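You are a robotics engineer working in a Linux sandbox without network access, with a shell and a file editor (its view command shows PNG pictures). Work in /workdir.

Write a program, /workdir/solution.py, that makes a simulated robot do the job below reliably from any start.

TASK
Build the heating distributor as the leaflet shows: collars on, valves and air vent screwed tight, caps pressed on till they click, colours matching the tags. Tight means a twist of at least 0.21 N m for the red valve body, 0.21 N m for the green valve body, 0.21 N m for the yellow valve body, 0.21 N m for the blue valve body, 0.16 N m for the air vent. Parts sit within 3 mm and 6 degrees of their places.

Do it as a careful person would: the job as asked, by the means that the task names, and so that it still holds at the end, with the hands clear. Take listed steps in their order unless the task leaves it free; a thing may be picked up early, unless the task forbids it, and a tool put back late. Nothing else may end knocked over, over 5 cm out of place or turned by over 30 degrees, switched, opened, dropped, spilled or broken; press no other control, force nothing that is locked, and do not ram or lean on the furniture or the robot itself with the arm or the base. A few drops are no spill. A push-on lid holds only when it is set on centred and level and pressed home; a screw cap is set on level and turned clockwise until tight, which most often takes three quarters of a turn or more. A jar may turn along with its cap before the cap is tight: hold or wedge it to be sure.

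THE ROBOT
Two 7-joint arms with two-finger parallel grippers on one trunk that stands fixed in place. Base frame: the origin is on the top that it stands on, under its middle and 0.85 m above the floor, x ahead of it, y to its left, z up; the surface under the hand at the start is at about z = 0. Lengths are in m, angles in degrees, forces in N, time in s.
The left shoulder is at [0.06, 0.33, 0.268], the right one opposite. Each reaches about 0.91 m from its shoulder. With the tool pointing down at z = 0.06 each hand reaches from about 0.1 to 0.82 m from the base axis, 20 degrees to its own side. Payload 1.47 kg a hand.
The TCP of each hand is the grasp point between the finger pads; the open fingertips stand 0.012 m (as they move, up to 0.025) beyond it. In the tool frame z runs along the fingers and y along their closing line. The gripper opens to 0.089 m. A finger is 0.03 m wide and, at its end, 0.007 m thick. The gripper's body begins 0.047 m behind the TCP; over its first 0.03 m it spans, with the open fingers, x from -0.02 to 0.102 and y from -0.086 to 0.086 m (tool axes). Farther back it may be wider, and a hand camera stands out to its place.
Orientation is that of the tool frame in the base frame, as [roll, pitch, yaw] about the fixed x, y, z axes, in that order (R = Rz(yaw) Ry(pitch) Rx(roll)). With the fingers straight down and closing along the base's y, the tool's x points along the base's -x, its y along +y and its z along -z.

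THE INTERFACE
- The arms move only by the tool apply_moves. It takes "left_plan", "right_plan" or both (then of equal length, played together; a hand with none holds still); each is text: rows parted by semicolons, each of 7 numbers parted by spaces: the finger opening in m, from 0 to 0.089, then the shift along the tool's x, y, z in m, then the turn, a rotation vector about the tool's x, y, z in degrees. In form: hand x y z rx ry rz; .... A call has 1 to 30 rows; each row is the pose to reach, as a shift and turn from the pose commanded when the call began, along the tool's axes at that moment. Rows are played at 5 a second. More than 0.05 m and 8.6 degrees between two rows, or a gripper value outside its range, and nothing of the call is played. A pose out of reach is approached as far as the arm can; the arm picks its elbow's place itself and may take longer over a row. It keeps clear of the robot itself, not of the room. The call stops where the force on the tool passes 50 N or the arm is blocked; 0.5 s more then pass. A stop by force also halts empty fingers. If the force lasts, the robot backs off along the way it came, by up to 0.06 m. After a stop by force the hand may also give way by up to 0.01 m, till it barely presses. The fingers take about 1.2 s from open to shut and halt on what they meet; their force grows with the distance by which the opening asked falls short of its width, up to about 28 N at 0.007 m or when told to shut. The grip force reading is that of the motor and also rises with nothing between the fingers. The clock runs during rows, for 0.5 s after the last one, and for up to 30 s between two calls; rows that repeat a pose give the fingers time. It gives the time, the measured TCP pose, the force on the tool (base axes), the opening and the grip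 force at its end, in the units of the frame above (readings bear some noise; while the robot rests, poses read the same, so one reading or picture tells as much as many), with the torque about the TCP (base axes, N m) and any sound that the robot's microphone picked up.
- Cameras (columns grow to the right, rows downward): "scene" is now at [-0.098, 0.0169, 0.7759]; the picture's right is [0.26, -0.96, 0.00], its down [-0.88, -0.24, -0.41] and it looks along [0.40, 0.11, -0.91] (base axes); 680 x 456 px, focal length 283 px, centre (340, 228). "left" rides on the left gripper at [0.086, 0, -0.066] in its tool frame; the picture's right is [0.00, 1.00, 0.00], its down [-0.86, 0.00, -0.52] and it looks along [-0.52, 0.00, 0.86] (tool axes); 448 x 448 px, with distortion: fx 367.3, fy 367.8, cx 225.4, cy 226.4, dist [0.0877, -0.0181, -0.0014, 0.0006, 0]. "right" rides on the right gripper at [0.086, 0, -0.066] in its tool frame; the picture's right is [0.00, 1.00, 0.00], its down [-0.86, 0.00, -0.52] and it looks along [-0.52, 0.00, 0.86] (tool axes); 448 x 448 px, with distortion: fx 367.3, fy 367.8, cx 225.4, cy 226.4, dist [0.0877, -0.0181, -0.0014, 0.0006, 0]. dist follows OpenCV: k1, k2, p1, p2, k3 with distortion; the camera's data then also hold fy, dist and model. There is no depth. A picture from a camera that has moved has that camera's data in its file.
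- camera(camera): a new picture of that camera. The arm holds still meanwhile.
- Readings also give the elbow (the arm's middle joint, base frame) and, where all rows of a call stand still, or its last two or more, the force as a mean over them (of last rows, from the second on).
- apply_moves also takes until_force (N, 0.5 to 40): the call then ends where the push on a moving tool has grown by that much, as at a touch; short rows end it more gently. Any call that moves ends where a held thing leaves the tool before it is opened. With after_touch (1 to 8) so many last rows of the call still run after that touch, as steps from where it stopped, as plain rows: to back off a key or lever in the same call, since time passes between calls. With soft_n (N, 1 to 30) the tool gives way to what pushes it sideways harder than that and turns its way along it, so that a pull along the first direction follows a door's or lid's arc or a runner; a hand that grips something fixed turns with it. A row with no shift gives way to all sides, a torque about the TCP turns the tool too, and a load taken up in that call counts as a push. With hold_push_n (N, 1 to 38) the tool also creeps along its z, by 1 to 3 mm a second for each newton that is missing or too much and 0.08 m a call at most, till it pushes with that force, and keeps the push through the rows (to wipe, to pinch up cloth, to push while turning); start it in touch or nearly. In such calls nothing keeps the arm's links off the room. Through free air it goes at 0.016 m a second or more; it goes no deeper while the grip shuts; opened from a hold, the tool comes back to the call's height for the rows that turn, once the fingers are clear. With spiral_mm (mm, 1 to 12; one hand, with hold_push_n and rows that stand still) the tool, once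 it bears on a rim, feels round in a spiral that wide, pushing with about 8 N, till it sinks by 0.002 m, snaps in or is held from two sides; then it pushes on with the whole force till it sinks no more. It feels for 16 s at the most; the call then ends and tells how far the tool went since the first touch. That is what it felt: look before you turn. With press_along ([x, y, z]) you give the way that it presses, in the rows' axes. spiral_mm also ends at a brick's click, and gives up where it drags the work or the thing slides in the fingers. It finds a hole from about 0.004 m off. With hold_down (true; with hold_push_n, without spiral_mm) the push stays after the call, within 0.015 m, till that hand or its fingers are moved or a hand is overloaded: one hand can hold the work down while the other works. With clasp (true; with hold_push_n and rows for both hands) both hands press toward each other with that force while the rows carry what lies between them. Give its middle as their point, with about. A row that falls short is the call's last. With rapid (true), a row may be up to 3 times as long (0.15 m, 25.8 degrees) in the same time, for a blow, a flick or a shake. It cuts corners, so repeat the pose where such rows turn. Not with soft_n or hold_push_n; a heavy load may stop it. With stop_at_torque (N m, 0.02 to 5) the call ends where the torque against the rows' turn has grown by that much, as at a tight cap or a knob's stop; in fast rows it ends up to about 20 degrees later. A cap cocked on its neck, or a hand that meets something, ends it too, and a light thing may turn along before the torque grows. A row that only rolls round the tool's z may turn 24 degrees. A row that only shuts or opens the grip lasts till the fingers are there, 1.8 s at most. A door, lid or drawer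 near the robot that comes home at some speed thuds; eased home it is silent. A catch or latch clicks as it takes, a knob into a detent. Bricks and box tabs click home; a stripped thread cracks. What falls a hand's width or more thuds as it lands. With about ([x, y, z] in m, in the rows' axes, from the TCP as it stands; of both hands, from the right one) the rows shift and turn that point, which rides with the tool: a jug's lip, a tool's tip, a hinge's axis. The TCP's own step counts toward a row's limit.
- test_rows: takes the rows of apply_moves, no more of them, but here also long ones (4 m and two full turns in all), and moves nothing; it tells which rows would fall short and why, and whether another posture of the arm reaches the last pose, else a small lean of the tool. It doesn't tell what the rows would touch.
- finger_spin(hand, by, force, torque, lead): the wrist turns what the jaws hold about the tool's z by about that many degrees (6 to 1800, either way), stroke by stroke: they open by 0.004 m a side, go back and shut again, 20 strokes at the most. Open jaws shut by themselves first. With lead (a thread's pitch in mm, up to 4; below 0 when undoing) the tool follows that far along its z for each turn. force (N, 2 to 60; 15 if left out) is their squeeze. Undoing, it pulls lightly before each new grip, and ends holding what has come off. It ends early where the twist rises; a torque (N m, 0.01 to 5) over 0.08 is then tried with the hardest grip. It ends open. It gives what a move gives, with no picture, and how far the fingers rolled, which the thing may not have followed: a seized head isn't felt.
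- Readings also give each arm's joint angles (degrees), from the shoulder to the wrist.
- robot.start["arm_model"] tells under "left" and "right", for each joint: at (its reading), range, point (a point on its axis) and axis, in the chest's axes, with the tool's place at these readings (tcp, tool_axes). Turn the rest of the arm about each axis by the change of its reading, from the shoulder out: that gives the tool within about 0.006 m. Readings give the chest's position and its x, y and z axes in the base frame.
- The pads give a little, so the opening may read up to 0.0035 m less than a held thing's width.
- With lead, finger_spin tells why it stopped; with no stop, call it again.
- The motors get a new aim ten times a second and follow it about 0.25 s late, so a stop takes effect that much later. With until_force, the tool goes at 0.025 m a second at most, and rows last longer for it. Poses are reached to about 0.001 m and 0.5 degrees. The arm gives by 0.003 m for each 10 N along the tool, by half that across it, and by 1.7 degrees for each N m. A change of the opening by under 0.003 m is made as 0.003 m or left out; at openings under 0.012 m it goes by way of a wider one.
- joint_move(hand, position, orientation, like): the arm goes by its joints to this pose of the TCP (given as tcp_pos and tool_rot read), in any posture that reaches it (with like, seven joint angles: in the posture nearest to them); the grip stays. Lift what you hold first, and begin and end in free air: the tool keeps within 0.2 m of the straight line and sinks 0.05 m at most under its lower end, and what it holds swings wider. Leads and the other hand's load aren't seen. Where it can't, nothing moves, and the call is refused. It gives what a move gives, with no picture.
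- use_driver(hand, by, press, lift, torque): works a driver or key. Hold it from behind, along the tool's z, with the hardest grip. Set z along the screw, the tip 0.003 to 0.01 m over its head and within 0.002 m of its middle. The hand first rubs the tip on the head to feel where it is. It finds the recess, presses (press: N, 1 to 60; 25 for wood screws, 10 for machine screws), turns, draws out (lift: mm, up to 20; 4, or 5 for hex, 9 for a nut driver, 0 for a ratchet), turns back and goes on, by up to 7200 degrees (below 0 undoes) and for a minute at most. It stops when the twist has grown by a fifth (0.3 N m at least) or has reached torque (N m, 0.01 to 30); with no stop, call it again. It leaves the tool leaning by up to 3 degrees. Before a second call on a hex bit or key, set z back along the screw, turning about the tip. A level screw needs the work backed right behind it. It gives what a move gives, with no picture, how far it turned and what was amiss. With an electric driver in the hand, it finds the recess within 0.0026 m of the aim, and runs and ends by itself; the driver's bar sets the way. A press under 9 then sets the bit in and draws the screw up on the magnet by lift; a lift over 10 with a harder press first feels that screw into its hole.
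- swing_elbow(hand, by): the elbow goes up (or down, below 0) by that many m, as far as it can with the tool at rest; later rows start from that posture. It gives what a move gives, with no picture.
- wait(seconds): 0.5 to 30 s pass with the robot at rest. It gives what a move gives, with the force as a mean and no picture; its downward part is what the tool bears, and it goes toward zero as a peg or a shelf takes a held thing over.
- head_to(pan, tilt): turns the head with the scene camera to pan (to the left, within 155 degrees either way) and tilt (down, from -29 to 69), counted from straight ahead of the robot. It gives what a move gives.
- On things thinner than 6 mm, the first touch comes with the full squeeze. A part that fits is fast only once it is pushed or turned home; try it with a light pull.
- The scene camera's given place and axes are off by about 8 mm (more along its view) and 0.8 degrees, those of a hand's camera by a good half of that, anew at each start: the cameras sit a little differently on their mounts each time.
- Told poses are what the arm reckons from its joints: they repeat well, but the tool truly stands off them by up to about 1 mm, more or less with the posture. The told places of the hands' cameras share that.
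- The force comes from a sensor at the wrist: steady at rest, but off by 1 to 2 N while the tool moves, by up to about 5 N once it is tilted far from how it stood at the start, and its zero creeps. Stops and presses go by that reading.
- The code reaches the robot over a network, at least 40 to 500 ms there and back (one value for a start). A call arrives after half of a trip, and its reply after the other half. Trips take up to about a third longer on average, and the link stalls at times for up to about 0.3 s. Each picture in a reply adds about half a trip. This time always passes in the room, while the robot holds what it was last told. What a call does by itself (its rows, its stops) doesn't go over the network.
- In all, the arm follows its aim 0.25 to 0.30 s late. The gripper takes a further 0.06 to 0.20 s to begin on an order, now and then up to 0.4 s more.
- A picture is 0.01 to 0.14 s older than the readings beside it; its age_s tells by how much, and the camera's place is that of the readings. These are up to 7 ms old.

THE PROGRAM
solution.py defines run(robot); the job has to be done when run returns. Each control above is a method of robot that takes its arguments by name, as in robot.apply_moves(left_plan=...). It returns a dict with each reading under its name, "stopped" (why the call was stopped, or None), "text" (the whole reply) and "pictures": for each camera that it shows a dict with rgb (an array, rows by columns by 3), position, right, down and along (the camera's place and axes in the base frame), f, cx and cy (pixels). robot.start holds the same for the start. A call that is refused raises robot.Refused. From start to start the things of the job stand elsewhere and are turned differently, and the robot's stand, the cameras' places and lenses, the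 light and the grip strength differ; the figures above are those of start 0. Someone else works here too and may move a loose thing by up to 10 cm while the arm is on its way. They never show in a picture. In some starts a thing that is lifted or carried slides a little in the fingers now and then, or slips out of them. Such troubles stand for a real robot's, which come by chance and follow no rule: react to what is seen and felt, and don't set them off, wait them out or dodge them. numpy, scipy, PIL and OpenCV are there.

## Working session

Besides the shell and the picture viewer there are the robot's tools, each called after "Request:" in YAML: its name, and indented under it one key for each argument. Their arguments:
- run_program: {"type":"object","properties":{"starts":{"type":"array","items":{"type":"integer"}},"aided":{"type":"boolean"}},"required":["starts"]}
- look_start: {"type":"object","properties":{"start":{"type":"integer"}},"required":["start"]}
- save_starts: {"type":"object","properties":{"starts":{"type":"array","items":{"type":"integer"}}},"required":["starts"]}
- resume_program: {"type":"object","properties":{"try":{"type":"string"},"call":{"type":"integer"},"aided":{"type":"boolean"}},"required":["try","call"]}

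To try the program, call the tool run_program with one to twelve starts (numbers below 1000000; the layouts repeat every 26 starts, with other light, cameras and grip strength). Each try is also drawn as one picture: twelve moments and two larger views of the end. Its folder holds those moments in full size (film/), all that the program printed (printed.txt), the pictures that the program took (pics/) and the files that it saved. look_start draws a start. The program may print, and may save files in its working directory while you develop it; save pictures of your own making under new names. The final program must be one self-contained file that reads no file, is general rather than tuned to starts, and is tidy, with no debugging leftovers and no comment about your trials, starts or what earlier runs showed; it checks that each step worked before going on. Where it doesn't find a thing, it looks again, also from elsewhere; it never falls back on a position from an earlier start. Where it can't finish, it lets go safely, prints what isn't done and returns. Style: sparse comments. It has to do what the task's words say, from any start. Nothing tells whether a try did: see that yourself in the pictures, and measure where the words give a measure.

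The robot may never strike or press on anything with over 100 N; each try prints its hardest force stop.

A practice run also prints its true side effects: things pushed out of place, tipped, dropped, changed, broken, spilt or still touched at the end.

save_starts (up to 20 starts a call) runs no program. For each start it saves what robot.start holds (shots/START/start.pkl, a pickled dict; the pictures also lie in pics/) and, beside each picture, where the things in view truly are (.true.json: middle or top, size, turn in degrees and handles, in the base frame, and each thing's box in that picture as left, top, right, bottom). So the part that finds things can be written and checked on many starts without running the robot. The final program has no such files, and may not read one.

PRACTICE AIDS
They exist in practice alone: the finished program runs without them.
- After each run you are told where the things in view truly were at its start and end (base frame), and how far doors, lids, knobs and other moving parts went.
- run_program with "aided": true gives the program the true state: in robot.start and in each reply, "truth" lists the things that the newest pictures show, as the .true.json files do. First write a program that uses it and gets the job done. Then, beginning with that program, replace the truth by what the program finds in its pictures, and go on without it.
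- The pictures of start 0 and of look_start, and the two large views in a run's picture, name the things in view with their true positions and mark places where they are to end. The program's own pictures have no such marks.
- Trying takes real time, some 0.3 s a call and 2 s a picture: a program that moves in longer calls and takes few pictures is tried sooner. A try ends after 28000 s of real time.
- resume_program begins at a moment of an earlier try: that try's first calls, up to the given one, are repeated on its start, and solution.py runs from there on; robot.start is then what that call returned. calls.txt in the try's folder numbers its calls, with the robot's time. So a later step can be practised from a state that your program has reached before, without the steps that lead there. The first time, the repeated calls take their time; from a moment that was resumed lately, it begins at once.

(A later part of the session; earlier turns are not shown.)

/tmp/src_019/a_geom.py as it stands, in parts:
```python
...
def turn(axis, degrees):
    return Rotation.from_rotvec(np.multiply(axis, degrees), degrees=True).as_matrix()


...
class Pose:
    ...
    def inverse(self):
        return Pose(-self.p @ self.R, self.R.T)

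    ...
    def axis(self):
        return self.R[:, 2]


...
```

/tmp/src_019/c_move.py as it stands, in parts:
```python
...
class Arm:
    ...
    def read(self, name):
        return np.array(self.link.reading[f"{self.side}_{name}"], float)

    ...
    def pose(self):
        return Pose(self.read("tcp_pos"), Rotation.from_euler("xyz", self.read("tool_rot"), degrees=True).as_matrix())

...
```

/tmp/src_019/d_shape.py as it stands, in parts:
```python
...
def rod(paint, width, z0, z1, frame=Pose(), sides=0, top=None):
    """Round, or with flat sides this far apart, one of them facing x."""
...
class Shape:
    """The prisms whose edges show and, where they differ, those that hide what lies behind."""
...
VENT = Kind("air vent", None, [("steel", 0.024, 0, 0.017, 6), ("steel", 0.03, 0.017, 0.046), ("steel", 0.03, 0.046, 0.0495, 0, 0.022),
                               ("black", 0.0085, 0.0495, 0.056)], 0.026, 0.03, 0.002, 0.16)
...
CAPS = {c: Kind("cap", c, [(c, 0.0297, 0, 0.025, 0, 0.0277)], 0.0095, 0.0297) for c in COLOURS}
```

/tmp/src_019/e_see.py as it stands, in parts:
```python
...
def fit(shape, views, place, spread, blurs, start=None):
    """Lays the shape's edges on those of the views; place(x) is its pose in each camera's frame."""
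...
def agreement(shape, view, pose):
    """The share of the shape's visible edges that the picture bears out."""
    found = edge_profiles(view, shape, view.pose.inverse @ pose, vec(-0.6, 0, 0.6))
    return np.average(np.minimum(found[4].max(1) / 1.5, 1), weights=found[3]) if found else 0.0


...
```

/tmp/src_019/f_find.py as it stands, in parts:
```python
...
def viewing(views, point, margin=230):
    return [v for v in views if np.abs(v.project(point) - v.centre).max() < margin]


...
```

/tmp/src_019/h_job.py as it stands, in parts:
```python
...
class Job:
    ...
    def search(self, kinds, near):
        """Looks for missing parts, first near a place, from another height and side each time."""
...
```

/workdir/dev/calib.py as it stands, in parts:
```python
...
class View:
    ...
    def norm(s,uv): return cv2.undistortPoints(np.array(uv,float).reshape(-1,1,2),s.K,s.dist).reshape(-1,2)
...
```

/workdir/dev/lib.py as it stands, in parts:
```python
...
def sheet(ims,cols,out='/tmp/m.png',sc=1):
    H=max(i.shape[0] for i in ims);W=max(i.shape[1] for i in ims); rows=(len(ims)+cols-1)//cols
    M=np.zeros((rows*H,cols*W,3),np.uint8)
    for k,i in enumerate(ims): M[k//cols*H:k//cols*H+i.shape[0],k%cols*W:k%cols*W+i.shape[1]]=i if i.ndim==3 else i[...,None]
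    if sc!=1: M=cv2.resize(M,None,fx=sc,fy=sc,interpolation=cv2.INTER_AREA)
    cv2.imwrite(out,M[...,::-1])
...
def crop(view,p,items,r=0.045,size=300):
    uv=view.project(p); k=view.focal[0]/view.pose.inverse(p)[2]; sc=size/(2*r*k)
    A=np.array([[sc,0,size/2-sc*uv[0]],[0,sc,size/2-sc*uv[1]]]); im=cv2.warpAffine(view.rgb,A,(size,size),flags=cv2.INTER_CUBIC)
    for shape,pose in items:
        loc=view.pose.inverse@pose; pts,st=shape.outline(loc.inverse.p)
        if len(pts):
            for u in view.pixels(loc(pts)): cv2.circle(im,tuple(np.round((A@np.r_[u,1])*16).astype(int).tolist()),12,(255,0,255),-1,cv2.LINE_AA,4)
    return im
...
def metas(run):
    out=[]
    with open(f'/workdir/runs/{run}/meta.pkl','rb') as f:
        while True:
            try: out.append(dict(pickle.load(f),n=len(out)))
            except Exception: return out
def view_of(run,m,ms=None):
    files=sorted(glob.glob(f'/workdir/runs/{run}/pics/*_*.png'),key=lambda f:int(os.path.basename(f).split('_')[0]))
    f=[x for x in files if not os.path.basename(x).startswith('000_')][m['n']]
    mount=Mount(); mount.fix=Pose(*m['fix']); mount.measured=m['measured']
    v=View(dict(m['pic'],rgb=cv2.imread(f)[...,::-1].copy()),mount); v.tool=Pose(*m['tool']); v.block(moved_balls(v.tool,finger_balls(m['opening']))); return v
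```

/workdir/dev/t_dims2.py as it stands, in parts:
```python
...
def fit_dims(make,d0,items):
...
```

```bash
cd /workdir; cat src/e_see.py src/f_find.py; cat dev/prelude.py; cat build.py
```

```text
# ---------------------------------------------------------------- pictures


def nudge(x):
    """A pose from a shift and a rotation vector in degrees."""
    return Pose(x[:3], turn(x[3:6], 1))


def ramp(value, none, full):
    return np.clip((value - none) / (full - none), 0, 1)


class Mount:
    """How a hand's camera truly sits, against its told place."""

    def __init__(self):
        self.fix, self.measured = Pose(), False


class View:
    def __init__(self, picture, mount):
        self.mount, self.rgb = mount, picture["rgb"]
        axes = np.array([picture[name] for name in ("right", "down", "along")]).T
        self.told = Pose(picture["position"], Rotation.from_matrix(axes).as_matrix())
        self.focal, self.centre = vec(picture["f"], picture.get("fy", picture["f"])), vec(picture["cx"], picture["cy"])
        self.dist = np.array(picture.get("dist", np.zeros(5)), float)
        self.free = np.zeros(self.rgb.shape[:2], np.uint8)
        self.free[3:-3, 3:-3] = 1

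    @property
    def pose(self):
        return self.told @ self.mount.fix

    @cached_property
    def edges(self):
        """Edge strength against that round about, as a vector at twice the angle of the edge's normal."""
        image = cv2.GaussianBlur(self.rgb.astype(np.float32), (0, 0), 0.7)
        image = image @ np.float32([[0.33, 1.2, 0.5], [0.34, -1.2, 0.5], [0.33, 0, -1]])
        gx, gy = (cv2.Sobel(image, -1, *order, scale=0.125) for order in ((1, 0), (0, 1)))
        xx, xy, yy = (cv2.GaussianBlur((a * b).sum(2), (0, 0), 0.6) for a, b in ((gx, gx), (gx, gy), (gy, gy)))
        level = cv2.GaussianBlur(xx + yy, (0, 0), 4) + 2 * np.median(xx + yy) + 0.5
        return np.float32(np.dstack([xx - yy, 2 * xy]) / level[..., None])

    @cached_property
    def paints(self):
        """How much each pixel looks like each paint, from 0 to 1."""
        image = cv2.GaussianBlur(self.rgb, (0, 0), 0.9)
        size = int(self.scale(self.on_plane(self.centre, 0)) * 0.08 / 8) * 2 + 1
        ground = cv2.resize(cv2.medianBlur(image[::4, ::4].copy(), int(np.clip(size, 9, 61))), image.shape[1::-1])
        (hue, strength, light), (_, ground_strength, ground_light) = (
            cv2.split(cv2.cvtColor((np.float32(i) + 3) / 258, cv2.COLOR_RGB2HSV)) for i in (image, ground))
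        shade = np.log(light / ground_light)

        def coloured(middle, width, weakest):
            return ramp(np.abs(wrap(hue - middle)), width + 8, width) * ramp(strength, weakest, weakest + 0.12)

        gold = coloured(46, 11, 0.22)
        glare = ramp(light, 0.88, 0.97) * ramp(np.abs(hue - 52), 30, 20) * ramp(strength, 0.04, 0.14)
        differs = np.maximum(ramp(np.abs(shade), 0.08, 0.25), ramp(ground_strength - strength, 0.04, 0.11))
        return dict(red=coloured(-4, 11, 0.17), green=coloured(145, 22, 0.14), blue=coloured(222, 10, 0.3),
                    yellow=gold, brass=np.maximum(gold, glare),
                    black=ramp(shade, -0.15, -0.45) * ramp(strength, 0.42, 0.3), steel=differs * ramp(strength, 0.32, 0.22))

    def pixels(self, local):
        """Where points given in the camera's frame show."""
        xy = (local[..., :2] / np.maximum(local[..., 2:], 0.01)).clip(-1.2, 1.2)
        x, y, (k1, k2, p1, p2, k3) = xy[..., 0], xy[..., 1], self.dist
        r = x * x + y * y
        g = 1 + r * (k1 + r * (k2 + r * k3))
        bent = np.stack([x * g + 2 * p1 * x * y + p2 * (r + 2 * x * x), y * g + 2 * p2 * x * y + p1 * (r + 2 * y * y)], -1)
        return bent * self.focal + self.centre

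    def project(self, points):
        return self.pixels(self.pose.inverse(points))

    def on_plane(self, uv, z):
        xy = cv2.undistortPoints(((uv - self.centre) / self.focal).reshape(1, 1, 2), np.eye(3), self.dist)
        pose = self.pose
        ray = pose.R @ np.r_[xy.ravel(), 1]
        return pose.p + ray * (z - pose.p[2]) / min(ray[2], -0.05)

    def scale(self, point):
        """Pixels to the metre at the point."""
        return self.focal[0] / max(self.pose.inverse(point)[2], 0.03)

    def block(self, balls):
        """Marks what lies behind these balls as unseen."""
        local = self.pose.inverse(balls[:, :3])
        for uv, depth, radius in zip(self.pixels(local), local[:, 2], balls[:, 3]):
            if depth > 0.03 and np.abs(uv - self.centre).max() < 400:
                cv2.circle(self.free, tuple(map(int, uv)), int(1.15 * self.focal[0] * radius / depth + 5), 0, -1)

    def shows(self, uv):
        return sample(self.free, uv, cv2.INTER_NEAREST) > 0


def sample(image, uv, method=cv2.INTER_LINEAR):
    grid = np.float32(uv if uv.ndim == 3 else uv[:, None])
    values = cv2.remap(image, grid, None, method)
    return values if uv.ndim == 3 else values[:, 0]


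def edge_profiles(view, shape, local, offsets):
    """The shape's visible edge points and, across each, how much the picture looks like such an edge."""
    points, steps = shape.outline(local.inverse.p)
    uv = view.pixels(local(points))
    tangent = view.pixels(local(points + steps)) - uv
    length = np.linalg.norm(tangent, axis=1)
    keep = view.shows(uv) & (length > 0.3) if len(uv) else []
    if np.sum(keep) < 5:
        return None
    points, uv, normal = points[keep], uv[keep], unit(tangent[keep])[:, ::-1] * (1, -1)
    across = uv[:, None] + offsets[:, None] * normal[:, None]
    double = np.c_[normal[:, 0] ** 2 - normal[:, 1] ** 2, 2 * normal[:, 0] * normal[:, 1]]
    response = np.einsum("nkj,nj->nk", sample(view.edges, across), double).clip(0) * view.shows(across)
    return points, uv, normal, np.minimum(length[keep], 6) / 6, response


def fit(shape, views, place, spread, blurs, start=None):
    """Lays the shape's edges on those of the views; place(x) is its pose in each camera's frame."""
    spread = np.array(spread, float)
    x = np.zeros(len(spread)) if start is None else np.array(start, float)
    for blur in blurs:
        offsets = np.linspace(-1, 1, 29) * (3 * blur + 1)
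        poses, probes = place(x), [place(x + 0.01 * d) for d in np.diag(spread)]
        slopes, weights, responses = [], [], []
        for i, view in enumerate(views):
            found = edge_profiles(view, shape, poses[i], offsets)
            if found:
                points, uv, normal, weight, response = found
                slopes.append(np.stack([((view.pixels(p[i](points)) - uv) * normal).sum(1) * 100 for p in probes], 1))
                weights.append(weight)
                responses.append(response ** 2)
        if not slopes:
            break
        J, weight, response = map(np.concatenate, (slopes, weights, responses))
        step = np.zeros(len(x))
        for _ in range(6):
            window = np.exp(-0.5 * ((offsets - (J @ step)[:, None]) / blur) ** 2) + 1e-9
            mass = (window * response).sum(1) + 1e-9
            trust = weight * mass / (mass + 0.7 * window.sum(1)) / (blur ** 2 + 1) * 0.3
            aim = (window * response) @ offsets / mass
            step = np.linalg.solve(J.T @ (J * trust[:, None]) + np.eye(len(x)), J.T @ (trust * aim) - x / spread)
        x = x + step * spread
    return x


def agreement(shape, view, pose):
    """The share of the shape's visible edges that the picture bears out."""
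    found = edge_profiles(view, shape, view.pose.inverse @ pose, vec(-0.6, 0, 0.6))
    return np.average(np.minimum(found[4].max(1) / 1.5, 1), weights=found[3]) if found else 0.0


def stencil(prisms, pose, project):
    """The corner of the patch that the prisms cover, and where each paint shows in it."""
    corners = [pose(prism.corners) for prism in prisms]
    drawn = np.split(project(np.vstack(corners)), np.cumsum([len(c) for c in corners])[:-1])
    corner = np.floor(np.vstack(drawn).min(0)).astype(int)
    patch = np.zeros(np.ceil(np.vstack(drawn).max(0) - corner + 1).astype(int)[::-1], np.uint8)
    paints = sorted({prism.paint for prism in prisms})
    for i in np.argsort([c[:, 2].max() for c in corners]):
        hull = cv2.convexHull(np.int32((drawn[i] - corner) * 16))
        cv2.fillConvexPoly(patch, hull, paints.index(prisms[i].paint) + 1, shift=4)
    return corner, {paint: np.float32(patch == i + 1) for i, paint in enumerate(paints)}


def window(image, corner, size):
    """A piece of the image, filled up with zeros beyond its borders."""
    return cv2.warpAffine(image, np.float32([[1, 0, -corner[0]], [0, 1, -corner[1]]]), tuple(map(int, size)), flags=cv2.INTER_NEAREST)


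def peaks(image, apart, least, most):
    image, found = image.copy(), []
    while len(found) < most:
        _, height, _, where = cv2.minMaxLoc(image)
        if height < least:
            break
        found.append(vec(*where))
        cv2.circle(image, where, int(apart), float(least) - 1, -1)
    return found
# ---------------------------------------------------------------- finding things

WORK_X, WORK_Y = (0.03, 0.44), (-0.85, 1.0)
TRAY_HALF, TRAY_FLOOR, TRAY_RIM = vec(0.145, 0.09), 0.004, 0.012


def tray_rims():
    (x, y), rims = TRAY_HALF, []
    for side in (-1, 1):
        rims += [(vec(-x + 0.008, side * (y - 0.002) - 0.002, 0), vec(x - 0.008, side * (y - 0.002) + 0.002, TRAY_RIM)),
                 (vec(side * (x - 0.002) - 0.002, -y + 0.008, 0), vec(side * (x - 0.002) + 0.002, y - 0.008, TRAY_RIM))]
    return rims


TRAY = Shape([slab("tray", *rim) for rim in tray_rims()])


def on_table(x, y, yaw):
    return Pose((x, y, 0), turn(Z, yaw))


def fit_flat(shape, views, pose, blurs, spread=(0.008, 0.008, 3)):
    """The pose, shifted and turned on the table to fit the views."""
    x = fit(shape, views, lambda x: [v.pose.inverse @ pose @ on_table(*x) for v in views], spread, blurs)
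    return pose @ on_table(*x)


class Plan:
    """The work area as a map, laid together from several views."""

    STEP = 0.003

    def __init__(self, z):
        xs, ys = (np.arange(low - 0.17, high + 0.17, self.STEP) for low, high in (WORK_X, WORK_Y))
        self.grid = np.dstack([*np.meshgrid(xs, ys), np.full((len(ys), len(xs)), z)])

    def lay(self, views, layer):
        total, count = 0, 1e-3
        for view in views:
            uv = view.project(self.grid)
            seen = np.float32(view.shows(uv))[..., None]
            total, count = total + layer(view, uv) * seen, count + seen
        return np.float32(total / count)

    def matches(self, layers, template, yaws, most):
        """The best places of a template, which is drawn for each yaw about its own middle."""
        found = []
        for yaw in yaws:
            drawn = template(yaw)
            score = cv2.matchTemplate(layers, drawn, cv2.TM_CCORR)
            for u, v in peaks(score, 0.04 / self.STEP, 0, most):
                middle = self.grid[int(v) + len(drawn) // 2, int(u) + len(drawn) // 2]
                found.append((score[int(v), int(u)], on_table(*middle[:2], yaw)))
        return [pose for _, pose in sorted(found, key=lambda entry: -entry[0])]


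def distinct(poses, most, apart, degrees):
    kept = []
    for pose in poses:
        if all(flat_distance(pose.p, k.p) > apart or np.linalg.norm(rotvec(pose.R.T @ k.R)) > degrees for k in kept):
            kept.append(pose)
            if len(kept) == most:
                break
    return kept


def viewing(views, point, margin=230):
    return [v for v in views if np.abs(v.project(point) - v.centre).max() < margin]


def find_bar(shape, views):
    """The bar's likeliest pose in these views, and how well it fits."""
    plan, size = Plan(TUBE_Z), 113

    def layer(view, uv):
        paints = view.paints
        tags = np.max([paints[colour] for colour in ("red", "green", "blue")], 0)
        return sample(cv2.GaussianBlur(np.dstack([paints["brass"] - 0.35, tags - 0.15]), (0, 0), 1.5), uv)

    def template(yaw):
        corner, masks = stencil(shape.solid, on_table(0, 0, yaw), lambda p: p[:, :2] / plan.STEP + size // 2)
        tags = sum(mask for paint, mask in masks.items() if paint in COLOURS)
        brass, tags, whole = (window(mask, -corner, (size, size)) for mask in (masks["brass"], tags, sum(masks.values())))
        around = cv2.dilate(whole, np.ones((11, 11))) - whole
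        return np.dstack([brass - around * brass.sum() / around.sum(), 2 * tags])

    best = (None, 0)
    for pose in distinct(plan.matches(plan.lay(views, layer), template, range(0, 360, 5), 2), 5, 0.03, 25):
        near = viewing(views, pose.p, 300)
        if near:
            pose = fit_flat(shape, near, pose, (9, 6, 4, 3, 2, 1.5), (0.015, 0.015, 5))
            quality = max(agreement(shape, v, fit_flat(shape, [v], pose, (3, 2, 1.2))) for v in near)
            best = max(best, (pose, quality), key=lambda entry: entry[1])
    return best


def find_trays(views):
    plan, size = Plan(0.008), 121

    def layer(view, uv):
        picture = View(dict(rgb=sample(cv2.GaussianBlur(view.rgb, (0, 0), 1), uv), position=np.zeros(3),
                            right=X, down=Y, along=Z, f=1, cx=0, cy=0), None)
        return picture.edges / (1 + np.linalg.norm(picture.edges, axis=2, keepdims=True))

    def template(yaw):
        drawn, R = np.zeros((size, size, 2), np.float32), turn(Z, yaw)[:2, :2]
        corners = (vec((1, 1), (-1, 1), (-1, -1), (1, -1)) * (TRAY_HALF - 0.002)) @ R.T / plan.STEP + size // 2
        for a, b in zip(corners, np.roll(corners, 1, 0)):
            double = np.radians(2 * bearing(b - a) + 180)
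            cv2.line(drawn, np.int32(a * 16), np.int32(b * 16), (np.cos(double), np.sin(double)), 2, shift=4)
        return cv2.GaussianBlur(drawn, (0, 0), 0.8)

    trays = []
    for pose in distinct(plan.matches(plan.lay(views, layer), template, range(0, 180, 3), 3), 5, 0.12, 360):
        near = viewing(views, pose.p, 300)
        if near:
            pose = fit_flat(TRAY, near, pose, (4, 3, 2, 1.5, 1.2))
            trays.append((np.mean([agreement(TRAY, v, pose) for v in viewing(near, pose.p) or near]), pose))
    return sorted(trays, key=lambda entry: -entry[0])


def resting(kind):
    """The ways a part can rest with its middle over the origin, each with the yaws that look different."""
    middle = Pose((0, 0, -kind.height / 2))
    ways = [(Pose(), [0])]
    if kind is not COLLAR:
        ways.append((Pose((0, 0, kind.width / 2), turn(Y, 90)) @ middle, range(0, 360, 15)))
    return ways


class Part:
    def __init__(self, kind, pose, merit=0.0):
        self.kind, self.pose, self.merit, self.failures = kind, pose, merit, 0

    @property
    def middle(self):
        return self.pose((0, 0, self.kind.height / 2))

    def balls(self, radius):
        end = min(0.013, self.kind.height / 2)
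        return moved_balls(self.pose, np.array([(0, 0, z, radius) for z in np.linspace(end, self.kind.height - end, 3)]))

    def solids(self):
        return [cylinder(width / (1.8 if more[:1] == [6] else 2), z0, z1, self.pose) for _, width, z0, z1, *more in self.kind.pieces]

    def overlaps(self, other):
        return ball_gap(self.balls(0.011)[None], other.balls(0.011)[None])[0] < 0


def share(layer, corner, mask):
    return (window(layer, corner, mask.shape[::-1]) * mask).sum() / (mask.sum() + 1)


def judge(view, kind, pose, evidence):
    """How well the picture bears out a part at this pose; above zero it is believed."""
    corner, masks = stencil(kind.shape.solid, pose, view.project)
    whole = sum(masks.values())
    if share(evidence["open"], corner, whole) < 0.85:
        return -1
    paints = {paint: share(evidence[paint], corner, mask) for paint, mask in masks.items()}
    merit = agreement(kind.shape, view, pose) + 0.6 * agreement(kind.tip, view, pose) + 0.4 * np.mean(list(paints.values()))
    if kind.colour:
        merit += 0.6 * min(paints[kind.colour], 0)
    if kind.sort == "cap":
        plain = cv2.erode(whole, np.ones((3, 3)), borderValue=0)
        points, steps = kind.shape.outline(pose.inverse(view.pose.p))
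        for a, b in zip(*(view.project(pose(points + k * steps)) - corner for k in (-0.5, 0.5))):
            cv2.line(plain, np.int32(a + 0.5), np.int32(b + 0.5), 0, 4)
        merit -= share(np.minimum(np.linalg.norm(view.edges, axis=2), 2) ** 2, corner, plain)
    return merit - {"collar": 1.1, "air vent": 0.95, "valve": 0.9, "cap": 1.35}[kind.sort]


def guess_poses(view, kind, spot, floor, evidence):
    """Rough poses for a part of this kind near a spot in the picture."""
    centre = view.on_plane(spot, 0.02)
    centre[2] = floor(centre)
    reach, guesses = int(0.022 * view.scale(centre)), []
    for way, yaws in resting(kind):
        for yaw in yaws:
            pose = Pose(centre, turn(Z, yaw)) @ way
            corner, masks = stencil(kind.shape.solid, pose, view.project)
            score = sum(cv2.matchTemplate(window(evidence[paint], corner - reach, np.add(mask.shape[::-1], 2 * reach)), mask, cv2.TM_CCORR)
                        for paint, mask in masks.items())
            _, height, _, shift = cv2.minMaxLoc(score)
            middle = Part(kind, pose).middle
            moved = view.on_plane(view.project(middle) + shift - reach, middle[2])
            moved[2] += floor(moved) - centre[2]
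            guesses.append((height, pose + (moved - middle)))
    least = -0.1 * (0.03 * view.scale(centre)) ** 2
    standing = [pose for height, pose in guesses if abs(pose.axis[2]) > 0.5 and height > 2 * least]
    lying = [pose for height, pose in sorted(guesses, key=lambda guess: -guess[0]) if abs(pose.axis[2]) < 0.5 and height > least]
    return standing + distinct(lying[:1] + [pose @ kind.end_for_end for pose in lying[:1]] + lying, 3, 1, 40)


def fit_part(view, kind, guess, evidence):
    middle, lying, parts = Part(kind, guess).middle, abs(guess.axis[2]) < 0.5, []
    blur = view.scale(middle) * 0.002
    for roll in (0, 30) if kind.pitch and (kind is VENT or not lying) else (0,):
        def place(x):
            return Pose(middle + (x[0], x[1], 0), turn(Z, x[2])) @ (guess + -middle) @ Pose(R=turn(Z, roll + x[3]))

        x = fit(kind.shape, [view], lambda x: [view.pose.inverse @ place(x)], (0.004, 0.004, 12 if lying else 0.1, 15 if kind.pitch else 0.1),
                (max(blur, 2), max(0.7 * blur, 1.5), 1.3, 1))
        parts.append(Part(kind, place(x), judge(view, kind, place(x), evidence)))
    return max(parts, key=lambda part: part.merit)


def find_parts(view, kinds, floor, taken, known):
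    """The loose parts of these kinds that show, leaving out what the prisms in taken cover."""
    visible = view.free.copy()
    for prism in taken:
        cv2.fillConvexPoly(visible, cv2.convexHull(np.int32(view.project(prism))), 0)
    visible = np.float32(cv2.erode(visible, np.ones((5, 5))))
    evidence = {paint: (2 * likeness - 1) * visible for paint, likeness in view.paints.items()} | {"open": visible}
    size = max(int(0.022 * view.scale(view.on_plane(view.centre, 0.02))), 3)
    guesses = [(part.kind, part.pose) for part in known if part.kind in kinds and viewing([view], part.middle, 200)]
    for kind in kinds:
        paint = kind.colour or kind.pieces[0][0]
        span = int(1.35 * size) if kind is COLLAR else size
        near, wide = (cv2.blur(view.paints[paint] * visible, (n, n)) for n in (span, 4 * size))
        for spot in peaks(near - wide, 1.3 * size, 0.15, 10 if kind.colour in (None, "yellow") else 4):
            if WORK_X[0] < view.on_plane(spot, 0.02)[0] < WORK_X[1]:
                guesses += [(kind, pose) for pose in guess_poses(view, kind, spot, floor, evidence)]
    parts = []
    for part in sorted((fit_part(view, *guess, evidence) for guess in guesses), key=lambda part: -part.merit):
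        if part.merit > -0.12 and not any(part.overlaps(other) for other in parts):
            parts.append(part)
    return parts

# ---- development logging
import pickle, time, sys, traceback
np.set_printoptions(legacy='1.25', suppress=True)
LOG = open('log.txt', 'w', buffering=1); RAW = open('raw.txt', 'w', buffering=1); CALLS = [0]; META = open('meta.pkl', 'wb'); JOB = [None]
STOP_AT_TROUBLE = lambda t: False
_call = Link.call
def _logged(self, name, **a):
    CALLS[0] += 1
    side = a.get('hand') or a.get('camera') or ('left' if 'left_plan' in a else 'right')
    show = {k: (np.round(v, 3).tolist() if isinstance(v, list) else (f"{v.count(';') + 1} rows, last {v.split(';')[-1]}" if k.endswith('plan') else v)) for k, v in a.items() if k != 'like'}
    try:
        r = _call(self, name, **a)
    except Trouble as e:
        print(CALLS[0], name, show, 'REFUSED', e, file=RAW); raise
    g = self.reading
    extra = [l[:160] for l in r['text'].splitlines() if not l.startswith(('left_', 'right_', 'chest', 'head', 'clock', 'stops so far')) and 'joints allow' not in l] if name != 'camera' else ''
    print(CALLS[0], name, show, '->', 't', g['clock'], *(g[f'{side}_{k}'] for k in ('tcp_pos', 'tool_rot', 'contact_force', 'ft_torque', 'opening', 'joint angles')), extra, file=RAW)
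    if 'leant' in r['text']: print('   LEANT', [l for l in r['text'].splitlines() if 'leant' in l], 'call', CALLS[0], file=LOG)
    heard = [l for l in r['text'].splitlines() if l.startswith('heard')]
    if heard: print('   HEARD', heard, 'call', CALLS[0], file=LOG)
    if name == 'camera' and JOB[0]:
        job = JOB[0]; arm = [x for x in job.arms if x.side == side][0]; pic = {k: v for k, v in r['pictures'][side].items() if k != 'rgb'}
        P = lambda p: None if p is None else (p.p, p.R)
        pickle.dump(dict(call=CALLS[0], cam=side, pic=pic, tool=P(arm.pose), opening=arm.width, fix=P(arm.mount.fix), measured=arm.mount.measured, truth=r.get('truth'),
                         bar=P(job.bench.bar), trays=[P(t) for t in job.bench.trays], held=arm.held and (arm.held.kind.name, P(arm.held.pose)), who=sys._getframe(2).f_code.co_name,
                         seats=[(s.kind.name, s.x, s.z, s.state) for s in job.bench.seats], parts=[(p.kind.name, P(p.pose), p.merit) for p in job.bench.parts],
                         q={x.side: x.read('joint angles') for x in job.arms}), META); META.flush()
    return r
Link.call = _logged
_init = Job.__init__
def _init2(self, robot):
    _init(self, robot); JOB[0] = self
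Job.__init__ = _init2
"""build.py final | dev [extra files]"""
import sys, glob
text = "\n\n".join(open(f).read().strip("\n") + "\n" for f in sorted(glob.glob("/workdir/src/*.py")))
if sys.argv[1] == "final":
    text = "".join(l for l in text.splitlines(True) if not l.rstrip().endswith("#dbg"))
else:
    text += open("/workdir/dev/prelude.py").read() + "".join(open(f).read() for f in sys.argv[2:])
compile(text, "solution.py", "exec")
open("/workdir/solution.py", "w").write(text)
print(text.count("\n"), "lines")
```

```bash
cd /workdir; ls runs | tail -5; ls runs/019_start3; head -c 1500 runs/019_start3/calls.txt; echo; sed -n 100,104p runs/019_start3/raw.txt | cut -c1-400; cat dev/raw.py; cat /tmp/x1.py
```

```text
018_start16
018_start3
018_start7
019_start3
019_start7
calls.txt
film
film.png
log.txt
meta.pkl
pics
printed.txt
raw.txt
solution.py
1 1.4 s joint_move
2 3.4 s joint_move
3 3.7 s camera
4 6.2 s joint_move
5 6.6 s camera
6 8.3 s joint_move
7 8.6 s camera
8 11.5 s joint_move
9 13.8 s joint_move
10 14.2 s camera
11 15.8 s joint_move
12 16.1 s camera
13 17.8 s joint_move
14 18.1 s camera
15 21.7 s joint_move
16 25.1 s joint_move
17 25.5 s camera
18 32.3 s joint_move
19 37.9 s joint_move
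20 38.2 s camera
21 40.2 s joint_move
22 40.5 s camera
23 44.3 s joint_move
24 47.9 s joint_move
25 48.3 s camera
26 50.0 s joint_move
27 50.3 s camera
28 53.9 s joint_move
29 56.0 s joint_move
30 58.0 s joint_move
31 58.3 s camera
32 60.4 s joint_move
33 60.7 s camera
34 64.6 s joint_move
35 68.2 s joint_move
36 68.5 s camera
37 70.2 s joint_move
38 70.6 s camera
39 89.3 s joint_move
40 91.2 s joint_move
41 91.5 s camera
42 94.8 s apply_moves
43 103.5 s apply_moves
44 105.2 s apply_moves
45 106.6 s apply_moves
46 108.6 s apply_moves
47 110.5 s joint_move
48 112.4 s joint_move
49 112.7 s camera
50 114.3 s apply_moves
51 115.4 s apply_moves
52 118.2 s apply_moves
53 119.3 s apply_moves
54 123.6 s apply_moves
55 125.1 s apply_moves
56 126.8 s apply_moves
57 127.0 s camera
58 130.9 s joint_move
59 132.9 s joint_move
60 133.2 s camera
61 137.2 s apply_moves
62 144.8 s apply_moves
63 146.5 s apply_moves
64 147.9 s apply_moves
65 149.8 s apply_moves
66 151.9 s joint_move
67 152.2 s camera
68 153.8 s apply_moves
69 154.9 s apply_moves
70 156.0 s apply_moves
71 158.7 s apply_moves
72 159.8 s apply_moves
73 164.0 s apply_moves
74 165.5 
100 apply_moves {'left_plan': '1 rows, last 0.01700 0.00003 -0.00074 -0.00032 0.13539 -0.50013 0.07545'} -> t 218.4 [0.2489, 0.4067, 0.1646] [-179.5, -39.8, 104.7] [0.3, -0.5, -0.3] [0.08, 0.03, -0.03] 0.0168 [16.0, -39.8, 0.4, 165.6, -33.3, 79.8, 134.8] []
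101 apply_moves {'left_plan': '17 rows, last 0.01700 0.00100 0.00062 0.16843 0.00000 0.00000 0.00000', 'until_force': 5} -> t 227.5 [0.2208, 0.5123, 0.0364] [-179.9, -39.8, 105.2] [0.3, -0.7, -0.4] [0.11, 0.02, -0.04] 0.0168 [-7.4, -14.7, -17.4, 174.3, -77.9, 44.8, 150.6] []
102 apply_moves {'left_plan': '1 rows, last 0.00000 0.00000 0.00000 0.00000 0.00000 0.00000 0.00000'} -> t 229.0 [0.2211, 0.5123, 0.0366] [-179.9, -39.8, 105.2] [0.5, -0.7, 0.2] [0.11, 0.03, -0.04] 0.006 [-7.4, -14.7, -17.4, 174.4, -77.9, 44.8, 150.6] []
103 apply_moves {'left_plan': '7 rows, last 0.00000 0.10139 -0.00021 -0.12170 0.00000 0.00000 0.00000'} -> t 232.1 [0.2212, 0.5126, 0.1949] [-179.9, -39.8, 105.1] [0.3, -0.7, -0.6] [0.12, 0.02, -0.04] 0.006 [-1.0, -55.7, -10.1, 169.8, -48.7, 79.0, 114.7] []
104 joint_move {'hand': 'left', 'position': [0.283, 0.426, 0.205], 'orientation': [180.0, -39.8, 125.164]} -> t 234.8 [0.2826, 0.4266, 0.2046] [-179.9, -39.7, 125.0] [0.2, -0.3, -1.1] [0.1, 0.06, -0.06] 0.006 [2.5, -25.8, 2.6, 149.1, -28.4, 85.2, 139.4] []
import sys,re,ast
run,a,b=sys.argv[1],int(sys.argv[2]),int(sys.argv[3])
for l in open(f'/workdir/runs/{run}/raw.txt'):
    n=int(l.split()[0])
    if not a<=n<=b: continue
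    if ' -> ' not in l: print(l[:200].rstrip()); continue
    head,tail=l.split(' -> ',1); name=head.split()[1]; args=ast.literal_eval(head.split(' ',2)[2])
    m=re.match(r't ([\d.]+) (\[.*?\]) (\[.*?\]) (\[.*?\]) (\[.*?\]) ([\d.-]+) (\[.*?\]) ?(.*)',tail)
    t,p,r,F,T,w,q,e=m.groups(); p,r,F,T,q=map(ast.literal_eval,(p,r,F,T,q))
    s=''
    for k,v in args.items():
        if k.endswith('plan'):
            rows,last=v.split(' rows, last '); x=[float(i) for i in last.split()]
            s+=f"{k[0]} {rows}r o{x[0]*1e3:.0f} d({x[1]*1e3:.1f},{x[2]*1e3:.1f},{x[3]*1e3:.1f}) r({x[4]:.0f},{x[5]:.0f},{x[6]:.1f}) "
        elif k in('position','orientation'): pass
        else: s+=f'{k[:9]}={v} '
    e=e.replace('the commanded pose','cmd').replace('(left hand)','').replace('(right hand)','')
    print(n,name[:5],s,f"| t{t} p({p[0]*1e3:.1f},{p[1]*1e3:.1f},{p[2]*1e3:.1f}) yaw{r[2]} F{F} T{T} w{float(w)*1e3:.1f} J7 {q[6]}".replace(', ',','),e[:int(sys.argv[4]) if len(sys.argv)>4 else 45] if e!='[]' else '')
_n=[0]
def STOP_AT_TROUBLE(t):
    _n[0]+=1
    return _n[0]>=8
```

```bash
cd /workdir; cat > dev/prof.py <<'EOF'
import sys,re,collections
run=sys.argv[1]
acc=collections.defaultdict(lambda:[0,0.0]); last=0
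for l in open(f'/workdir/runs/{run}/raw.txt'):
    if ' -> ' not in l: continue
    head,tail=l.split(' -> ',1); name=head.split()[1]
    t=float(tail.split()[1]); dt=t-last; last=t
    if name=='apply_moves':
        rows=int(re.search(r'(\d+) rows',head).group(1)); x=[float(v) for v in re.search(r"last ([^']*)'",head).group(1).split()]
        if 'until_force' in head: name='feel38' if '38}' in head else ('feel long' if abs(x[3])>0.06 else 'feel short')
        elif 'stop_at_torque' in head: name='roll stop %s'%('slow' if abs(x[6])<=30 and rows>10 else 'fast')
        elif not any(x[1:]): name='grip'
        elif not any(x[1:6]): name='roll back' if x[6]<0 else 'roll step'
        else: name='slide 1' if rows==1 else 'slide n'
    acc[name][0]+=1; acc[name][1]+=dt
for k,(n,t) in sorted(acc.items(),key=lambda e:-e[1][1]): print(f'{k:16s} {n:4d} {t:7.1f} {t/n:5.1f}')
print(last)
EOF
python3 dev/prof.py 019_start3; python3 dev/prof.py 019_start7; grep -n "call" runs/019_start3/log.txt | grep "^t " | cut -c1-30 | tr '\n' ' '
```

```text
joint_move         97   278.6   2.9
feel long          29   220.1   7.6
slide 1           161   219.3   1.4
grip              118   190.4   1.6
slide n            71   140.3   2.0
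feel short         34   102.2   3.0
roll stop fast     36    97.8   2.7
roll back          32    78.4   2.4
roll step          28    30.2   1.1
feel38              4    18.6   4.7
roll stop slow      5     9.3   1.9
camera             64     0.0   0.0
1385.2
joint_move        109   304.2   2.8
slide 1           166   246.0   1.5
feel long          31   239.1   7.7
grip              116   193.5   1.7
slide n            82   161.8   2.0
feel short         41   120.2   2.9
roll stop fast     34   100.0   2.9
roll back          32    85.3   2.7
feel38              4    18.2   4.6
roll step          10    11.4   1.1
roll stop slow      5     8.6   1.7
camera             63     0.0   0.0
1488.3
```

```bash
cd /workdir; cat dev/lib.py; cat dev/t_dims2.py; grep inspect runs/019_start*/log.txt | grep -E "cap|vent" | cut -c1-100
```

```text
import pickle,glob,sys,time,os
PARTS=[f for f in sorted(glob.glob('/workdir/src/*.py'))]
for _f in PARTS: exec(compile(open(_f).read(),_f,'exec'))
def load(run,fixed=False):
    P=pickle.load(open(f'/workdir/runs/{run}/pics.pkl','rb')); M={c:Mount() for c in ('left','right','scene')}; V=[]
    for p in P:
        v=View(p,M[p['cam']]); v.tag,v.cam,v.truth=p['tag'],p['cam'],p.get('truth') or []
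        if p['cam']!='scene':
            tool=Pose(*p['tool']) if 'tool' in p else v.told@Pose(CAMERA_AT,np.array([[0,1,0],[-0.8557,0,-0.5174],CAMERA_ALONG]).T).inverse
            v.tool=tool; v.block(moved_balls(tool,finger_balls(p.get('opening',0.089))))
        V.append(v)
    if fixed:
        for c,(p,R,m) in pickle.load(open('/workdir/dev/gt.pkl','rb'))[run]['fix'].items(): M[c].fix,M[c].measured=Pose(p,R),m
    return V,M
def truths(V):
    T={}
    for v in V:
        for t in v.truth: T[(t['name'],tuple(t['centre']))]=t
    return list(T.values())
def true_bar(V):
    t=[t for t in truths(V) if 'distributor' in t['name']][0]; return Pose(vec(*t['centre'])*vec(1,1,0),turn(Z,t['yaw']))
def overlay(view,items,sc=2,base=None):
    im=cv2.resize(view.rgb if base is None else base,None,fx=sc,fy=sc,interpolation=cv2.INTER_CUBIC).copy()
    for shape,pose in items:
        loc=view.pose.inverse@pose; pts,st=shape.outline(loc.inverse.p)
        if not len(pts): continue
        uv=view.pixels(loc(pts)); ok=view.shows(uv)
        for u in uv[ok]: cv2.circle(im,tuple(np.round(((u+0.5)*sc-0.5)*16).astype(int).tolist()),12,(255,0,255),-1,cv2.LINE_AA,4)
    return im
def sheet(ims,cols,out='/tmp/m.png',sc=1):
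    H=max(i.shape[0] for i in ims);W=max(i.shape[1] for i in ims); rows=(len(ims)+cols-1)//cols
    M=np.zeros((rows*H,cols*W,3),np.uint8)
    for k,i in enumerate(ims): M[k//cols*H:k//cols*H+i.shape[0],k%cols*W:k%cols*W+i.shape[1]]=i if i.ndim==3 else i[...,None]
    if sc!=1: M=cv2.resize(M,None,fx=sc,fy=sc,interpolation=cv2.INTER_AREA)
    cv2.imwrite(out,M[...,::-1])
RUNS=['010_start0','010_start13']+[f'011_start{s}' for s in (2,3,5,7,9,11,16,20)]
def kind_of(name):
    if 'collar' in name: return COLLAR
    if 'air vent' in name: return VENT
    if 'valve body' in name: return VALVES[name.split()[0]]
    if 'valve cap' in name: return CAPS[name.split()[0]]
def calib(V,M,sel=lambda v:v.tag=='bar'):
    bar=true_bar(V); S=Shape(bar_prisms(COLOURS))
    for cam in ('left','right'):
        vs=[v for v in V if sel(v) and v.cam==cam]
        if len(vs)<3: continue
        place=lambda x:[(v.told@nudge(x[3:])).inverse@Pose(bar.p+(x[0],x[1],0),turn(Z,x[2])@bar.R) for v in vs]
        x=fit(S,vs,place,[.005,.005,2,.004,.004,.008,.4,.4,.4],(8,6,4,3,2,1.5,1,1)); M[cam].fix=nudge(x[3:]); M[cam].measured=True
def crop(view,p,items,r=0.045,size=300):
    uv=view.project(p); k=view.focal[0]/view.pose.inverse(p)[2]; sc=size/(2*r*k)
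    A=np.array([[sc,0,size/2-sc*uv[0]],[0,sc,size/2-sc*uv[1]]]); im=cv2.warpAffine(view.rgb,A,(size,size),flags=cv2.INTER_CUBIC)
    for shape,pose in items:
        loc=view.pose.inverse@pose; pts,st=shape.outline(loc.inverse.p)
        if len(pts):
            for u in view.pixels(loc(pts)): cv2.circle(im,tuple(np.round((A@np.r_[u,1])*16).astype(int).tolist()),12,(255,0,255),-1,cv2.LINE_AA,4)
    return im
LOG=open('/dev/null','w'); CALLS=[0]
KINDS=[COLLAR,VENT,*VALVES.values(),*CAPS.values()]; K={k.name:k for k in KINDS}
def metas(run):
    out=[]
    with open(f'/workdir/runs/{run}/meta.pkl','rb') as f:
        while True:
            try: out.append(dict(pickle.load(f),n=len(out)))
            except Exception: return out
def view_of(run,m,ms=None):
    files=sorted(glob.glob(f'/workdir/runs/{run}/pics/*_*.png'),key=lambda f:int(os.path.basename(f).split('_')[0]))
    f=[x for x in files if not os.path.basename(x).startswith('000_')][m['n']]
    mount=Mount(); mount.fix=Pose(*m['fix']); mount.measured=m['measured']
    v=View(dict(m['pic'],rgb=cv2.imread(f)[...,::-1].copy()),mount); v.tool=Pose(*m['tool']); v.block(moved_balls(v.tool,finger_balls(m['opening']))); return v
exec(open('/workdir/dev/lib.py').read())
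from scipy.optimize import minimize
def score(shape,v,pose):
    f=edge_profiles(v,shape,v.pose.inverse@pose,np.linspace(-1.5,1.5,7))
    if not f: return 0
    w=np.exp(-0.5*(np.linspace(-1.5,1.5,7)/0.7)**2); return np.average((np.minimum(f[4],4)@w)/w.sum(),weights=f[3])
def fit_dims(make,d0,items):
    def inner(d):
        sh=make(d); return -sum(score(sh,v,p) for v,p in items)
    d=np.array(d0)
    for it in range(3):
        sh=make(d); new=[]
        for v,p in items:
            x=fit(sh,[v],lambda x:[v.pose.inverse@(p+vec(x[0],x[1],0))],(0.002,0.002),(3,2,1.3,1)); new.append((v,p+vec(x[0],x[1],0)))
        items[:]=new
        r=minimize(inner,d,method='Nelder-Mead',options=dict(initial_simplex=d+np.vstack([0*d,-0.5*np.eye(len(d))]),xatol=0.03,fatol=1e-3)); d=r.x
    return d.round(2),round(-r.fun/len(items),2)
runs/019_start3/log.txt:   inspect air vent edge 0.67 paint 0.25 dz 0.2
runs/019_start3/log.txt:   inspect air vent edge 0.7 paint 0.4 dz 0.3
runs/019_start3/log.txt:   inspect air vent edge 0.59 paint 0.69 dz 0.8
runs/019_start3/log.txt:   inspect green cap edge 0.57 paint 0.96 dz 0.5
runs/019_start3/log.txt:   inspect yellow cap edge 0.53 paint 1.0 dz 0.7
runs/019_start3/log.txt:   inspect blue cap edge 0.53 paint 1.0 dz 0.5
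runs/019_start3/log.txt:   inspect red cap edge 0.61 paint 1.0 dz 0.9
runs/019_start7/log.txt:   inspect air vent edge 0.6 paint 0.8 dz 0.6
runs/019_start7/log.txt:   inspect green cap edge 0.55 paint 0.99 dz 1.0
runs/019_start7/log.txt:   inspect red cap edge 0.68 paint 1.0 dz 1.0
runs/019_start7/log.txt:   inspect yellow cap edge 0.61 paint 1.0 dz 1.0
runs/019_start7/log.txt:   inspect blue cap edge 0.58 paint 0.92 dz 0.9
```

```bash
cd /workdir; cat > /tmp/t1.py <<'EOF'
exec(open('/workdir/dev/lib.py').read())
ims=[]
for run in ('019_start3','019_start7'):
    ms=metas(run); prev=None
    for m in ms:
        if m['who']=='verify':
            s=[x for x in m['seats'] if x[3]==1][0]
            if 'cap' in s[0] or 'vent' in s[0]:
                v=view_of(run,m); bar=Pose(*m['bar']); k=K[s[0]]
                p=bar@Pose((s[1],0,s[2]))
                ims.append((crop(v,p((0,0,k.height/2)),[],r=0.028 if 'cap' in s[0] else 0.04,size=330),crop(v,p((0,0,k.height/2)),[(k.shape,p)],r=0.028 if 'cap' in s[0] else 0.04,size=330)))
sel=[ims[i] for i in (0,1,2,3,5,6)]
sheet([i for p in sel for i in p],4)
EOF
python3 /tmp/t1.py
```

```text
(no output)
```

View /tmp/m.png

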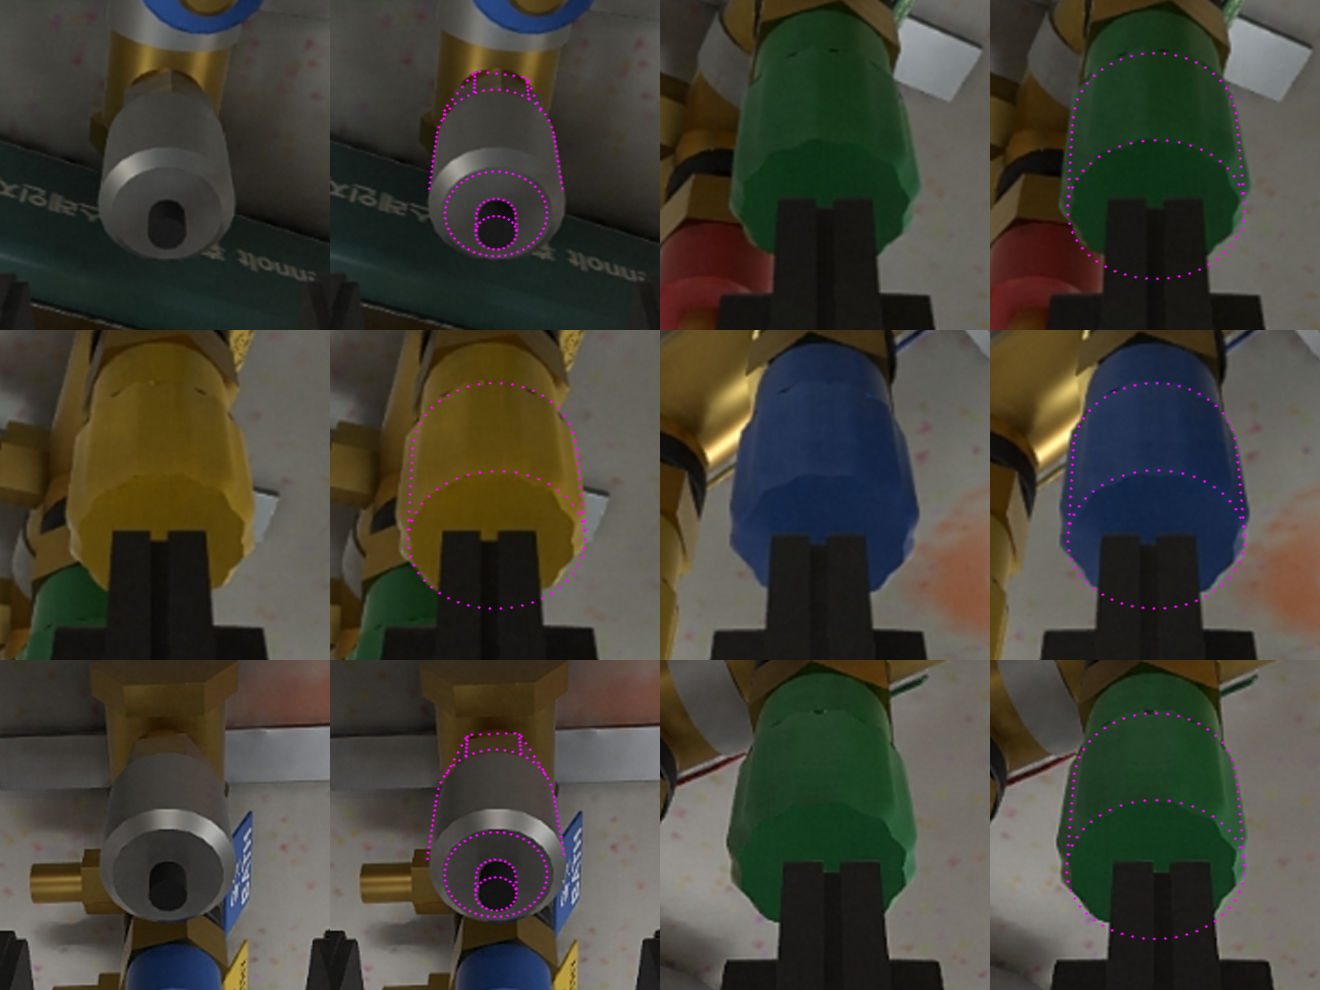

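```bash
cd /workdir; cat > /tmp/t2.py <<'EOF'
exec(open('/workdir/dev/t_dims2.py').read())
caps=[];vents=[]
for run in ('019_start3','019_start7'):
    ms=metas(run)
    for i,m in enumerate(ms):
        if m['who']=='verify':
            s=[x for x in m['seats'] if x[3]==1][0]
            if 'cap' in s[0] or 'vent' in s[0]:
                v=view_of(run,m); p=Pose(*m['bar'])@Pose((s[1],0,s[2]))
                if 'vent' in s[0]:
                    best=max([(lambda x:(agreement(VENT.shape,v,p@Pose(R=turn(Z,r+x[0]))),r+x[0]))(fit(VENT.shape,[v],lambda x:[v.pose.inverse@p@Pose(R=turn(Z,r+x[0]))],(15,),(3,2,1))) for r in (0,30)])
                    vents.append((v,p@Pose(R=turn(Z,best[1]))))
                else: caps.append((v,p))
        if m['who']=='take':
            v=view_of(run,m)
            for n,P,merit in ms[i+1]['parts']:
                p=Pose(*P)
                if viewing([v],p.p,150) and p.axis[2]>0.9 and np.linalg.norm(v.pose.p-p.p)<0.3:
                    if 'cap' in n: caps.append((v,p))
print(len(caps),len(vents))
mk=lambda d:Shape([rod('a',d[0]/1e3,0,d[1]/1e3),rod('a',d[0]/1e3,d[1]/1e3,d[2]/1e3,top=d[3]/1e3)])
it=list(caps); print('old',np.mean([agreement(CAPS['red'].shape,v,p) for v,p in it]))
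d,s=fit_dims(mk,(30.2,23,25,27.7),it); print(d,s,np.round([agreement(mk(d),v,p) for v,p in it],2))
mk1=lambda d:Shape([rod('a',d[0]/1e3,0,d[1]/1e3,top=d[2]/1e3)])
it=list(caps); d,s=fit_dims(mk1,(29.7,25,27.7),it); print(d,s,np.round([agreement(mk1(d),v,p) for v,p in it],2))
mv=lambda d:Shape([rod('a',d[0]/1e3,0,d[1]/1e3,sides=6),rod('a',d[2]/1e3,d[1]/1e3,d[3]/1e3),rod('a',d[2]/1e3-1e-4,d[3]/1e3,d[4]/1e3,top=d[5]/1e3),rod('a',d[6]/1e3,d[4]/1e3,d[7]/1e3)])
it=list(vents); d,s=fit_dims(mv,(24,17,30,46,49.5,22,8.5,56),it); print(d,s,np.round([agreement(mv(d),v,p) for v,p in it],2))
EOF
time python3 /tmp/t2.py
```

```text
19 2
old 0.759641152500862
[30.54 23.12 24.54 26.42] 1.67 [0.94 0.92 0.94 0.7  0.73 0.91 0.64 0.75 0.9  0.96 0.8  0.91 0.92 0.93
 0.72 0.96 0.85 0.76 0.74]
[30.79 24.67 26.75] 1.46 [0.95 0.91 0.95 0.61 0.63 0.89 0.57 0.67 0.9  0.93 0.81 0.91 0.92 0.94
 0.63 0.96 0.75 0.68 0.64]
[23.64 18.13 30.02 46.06 49.46 24.1   7.92 56.12] 1.66 [0.81 0.83]
real	0m5.324s
user	0m5.419s
sys	0m0.088s
```

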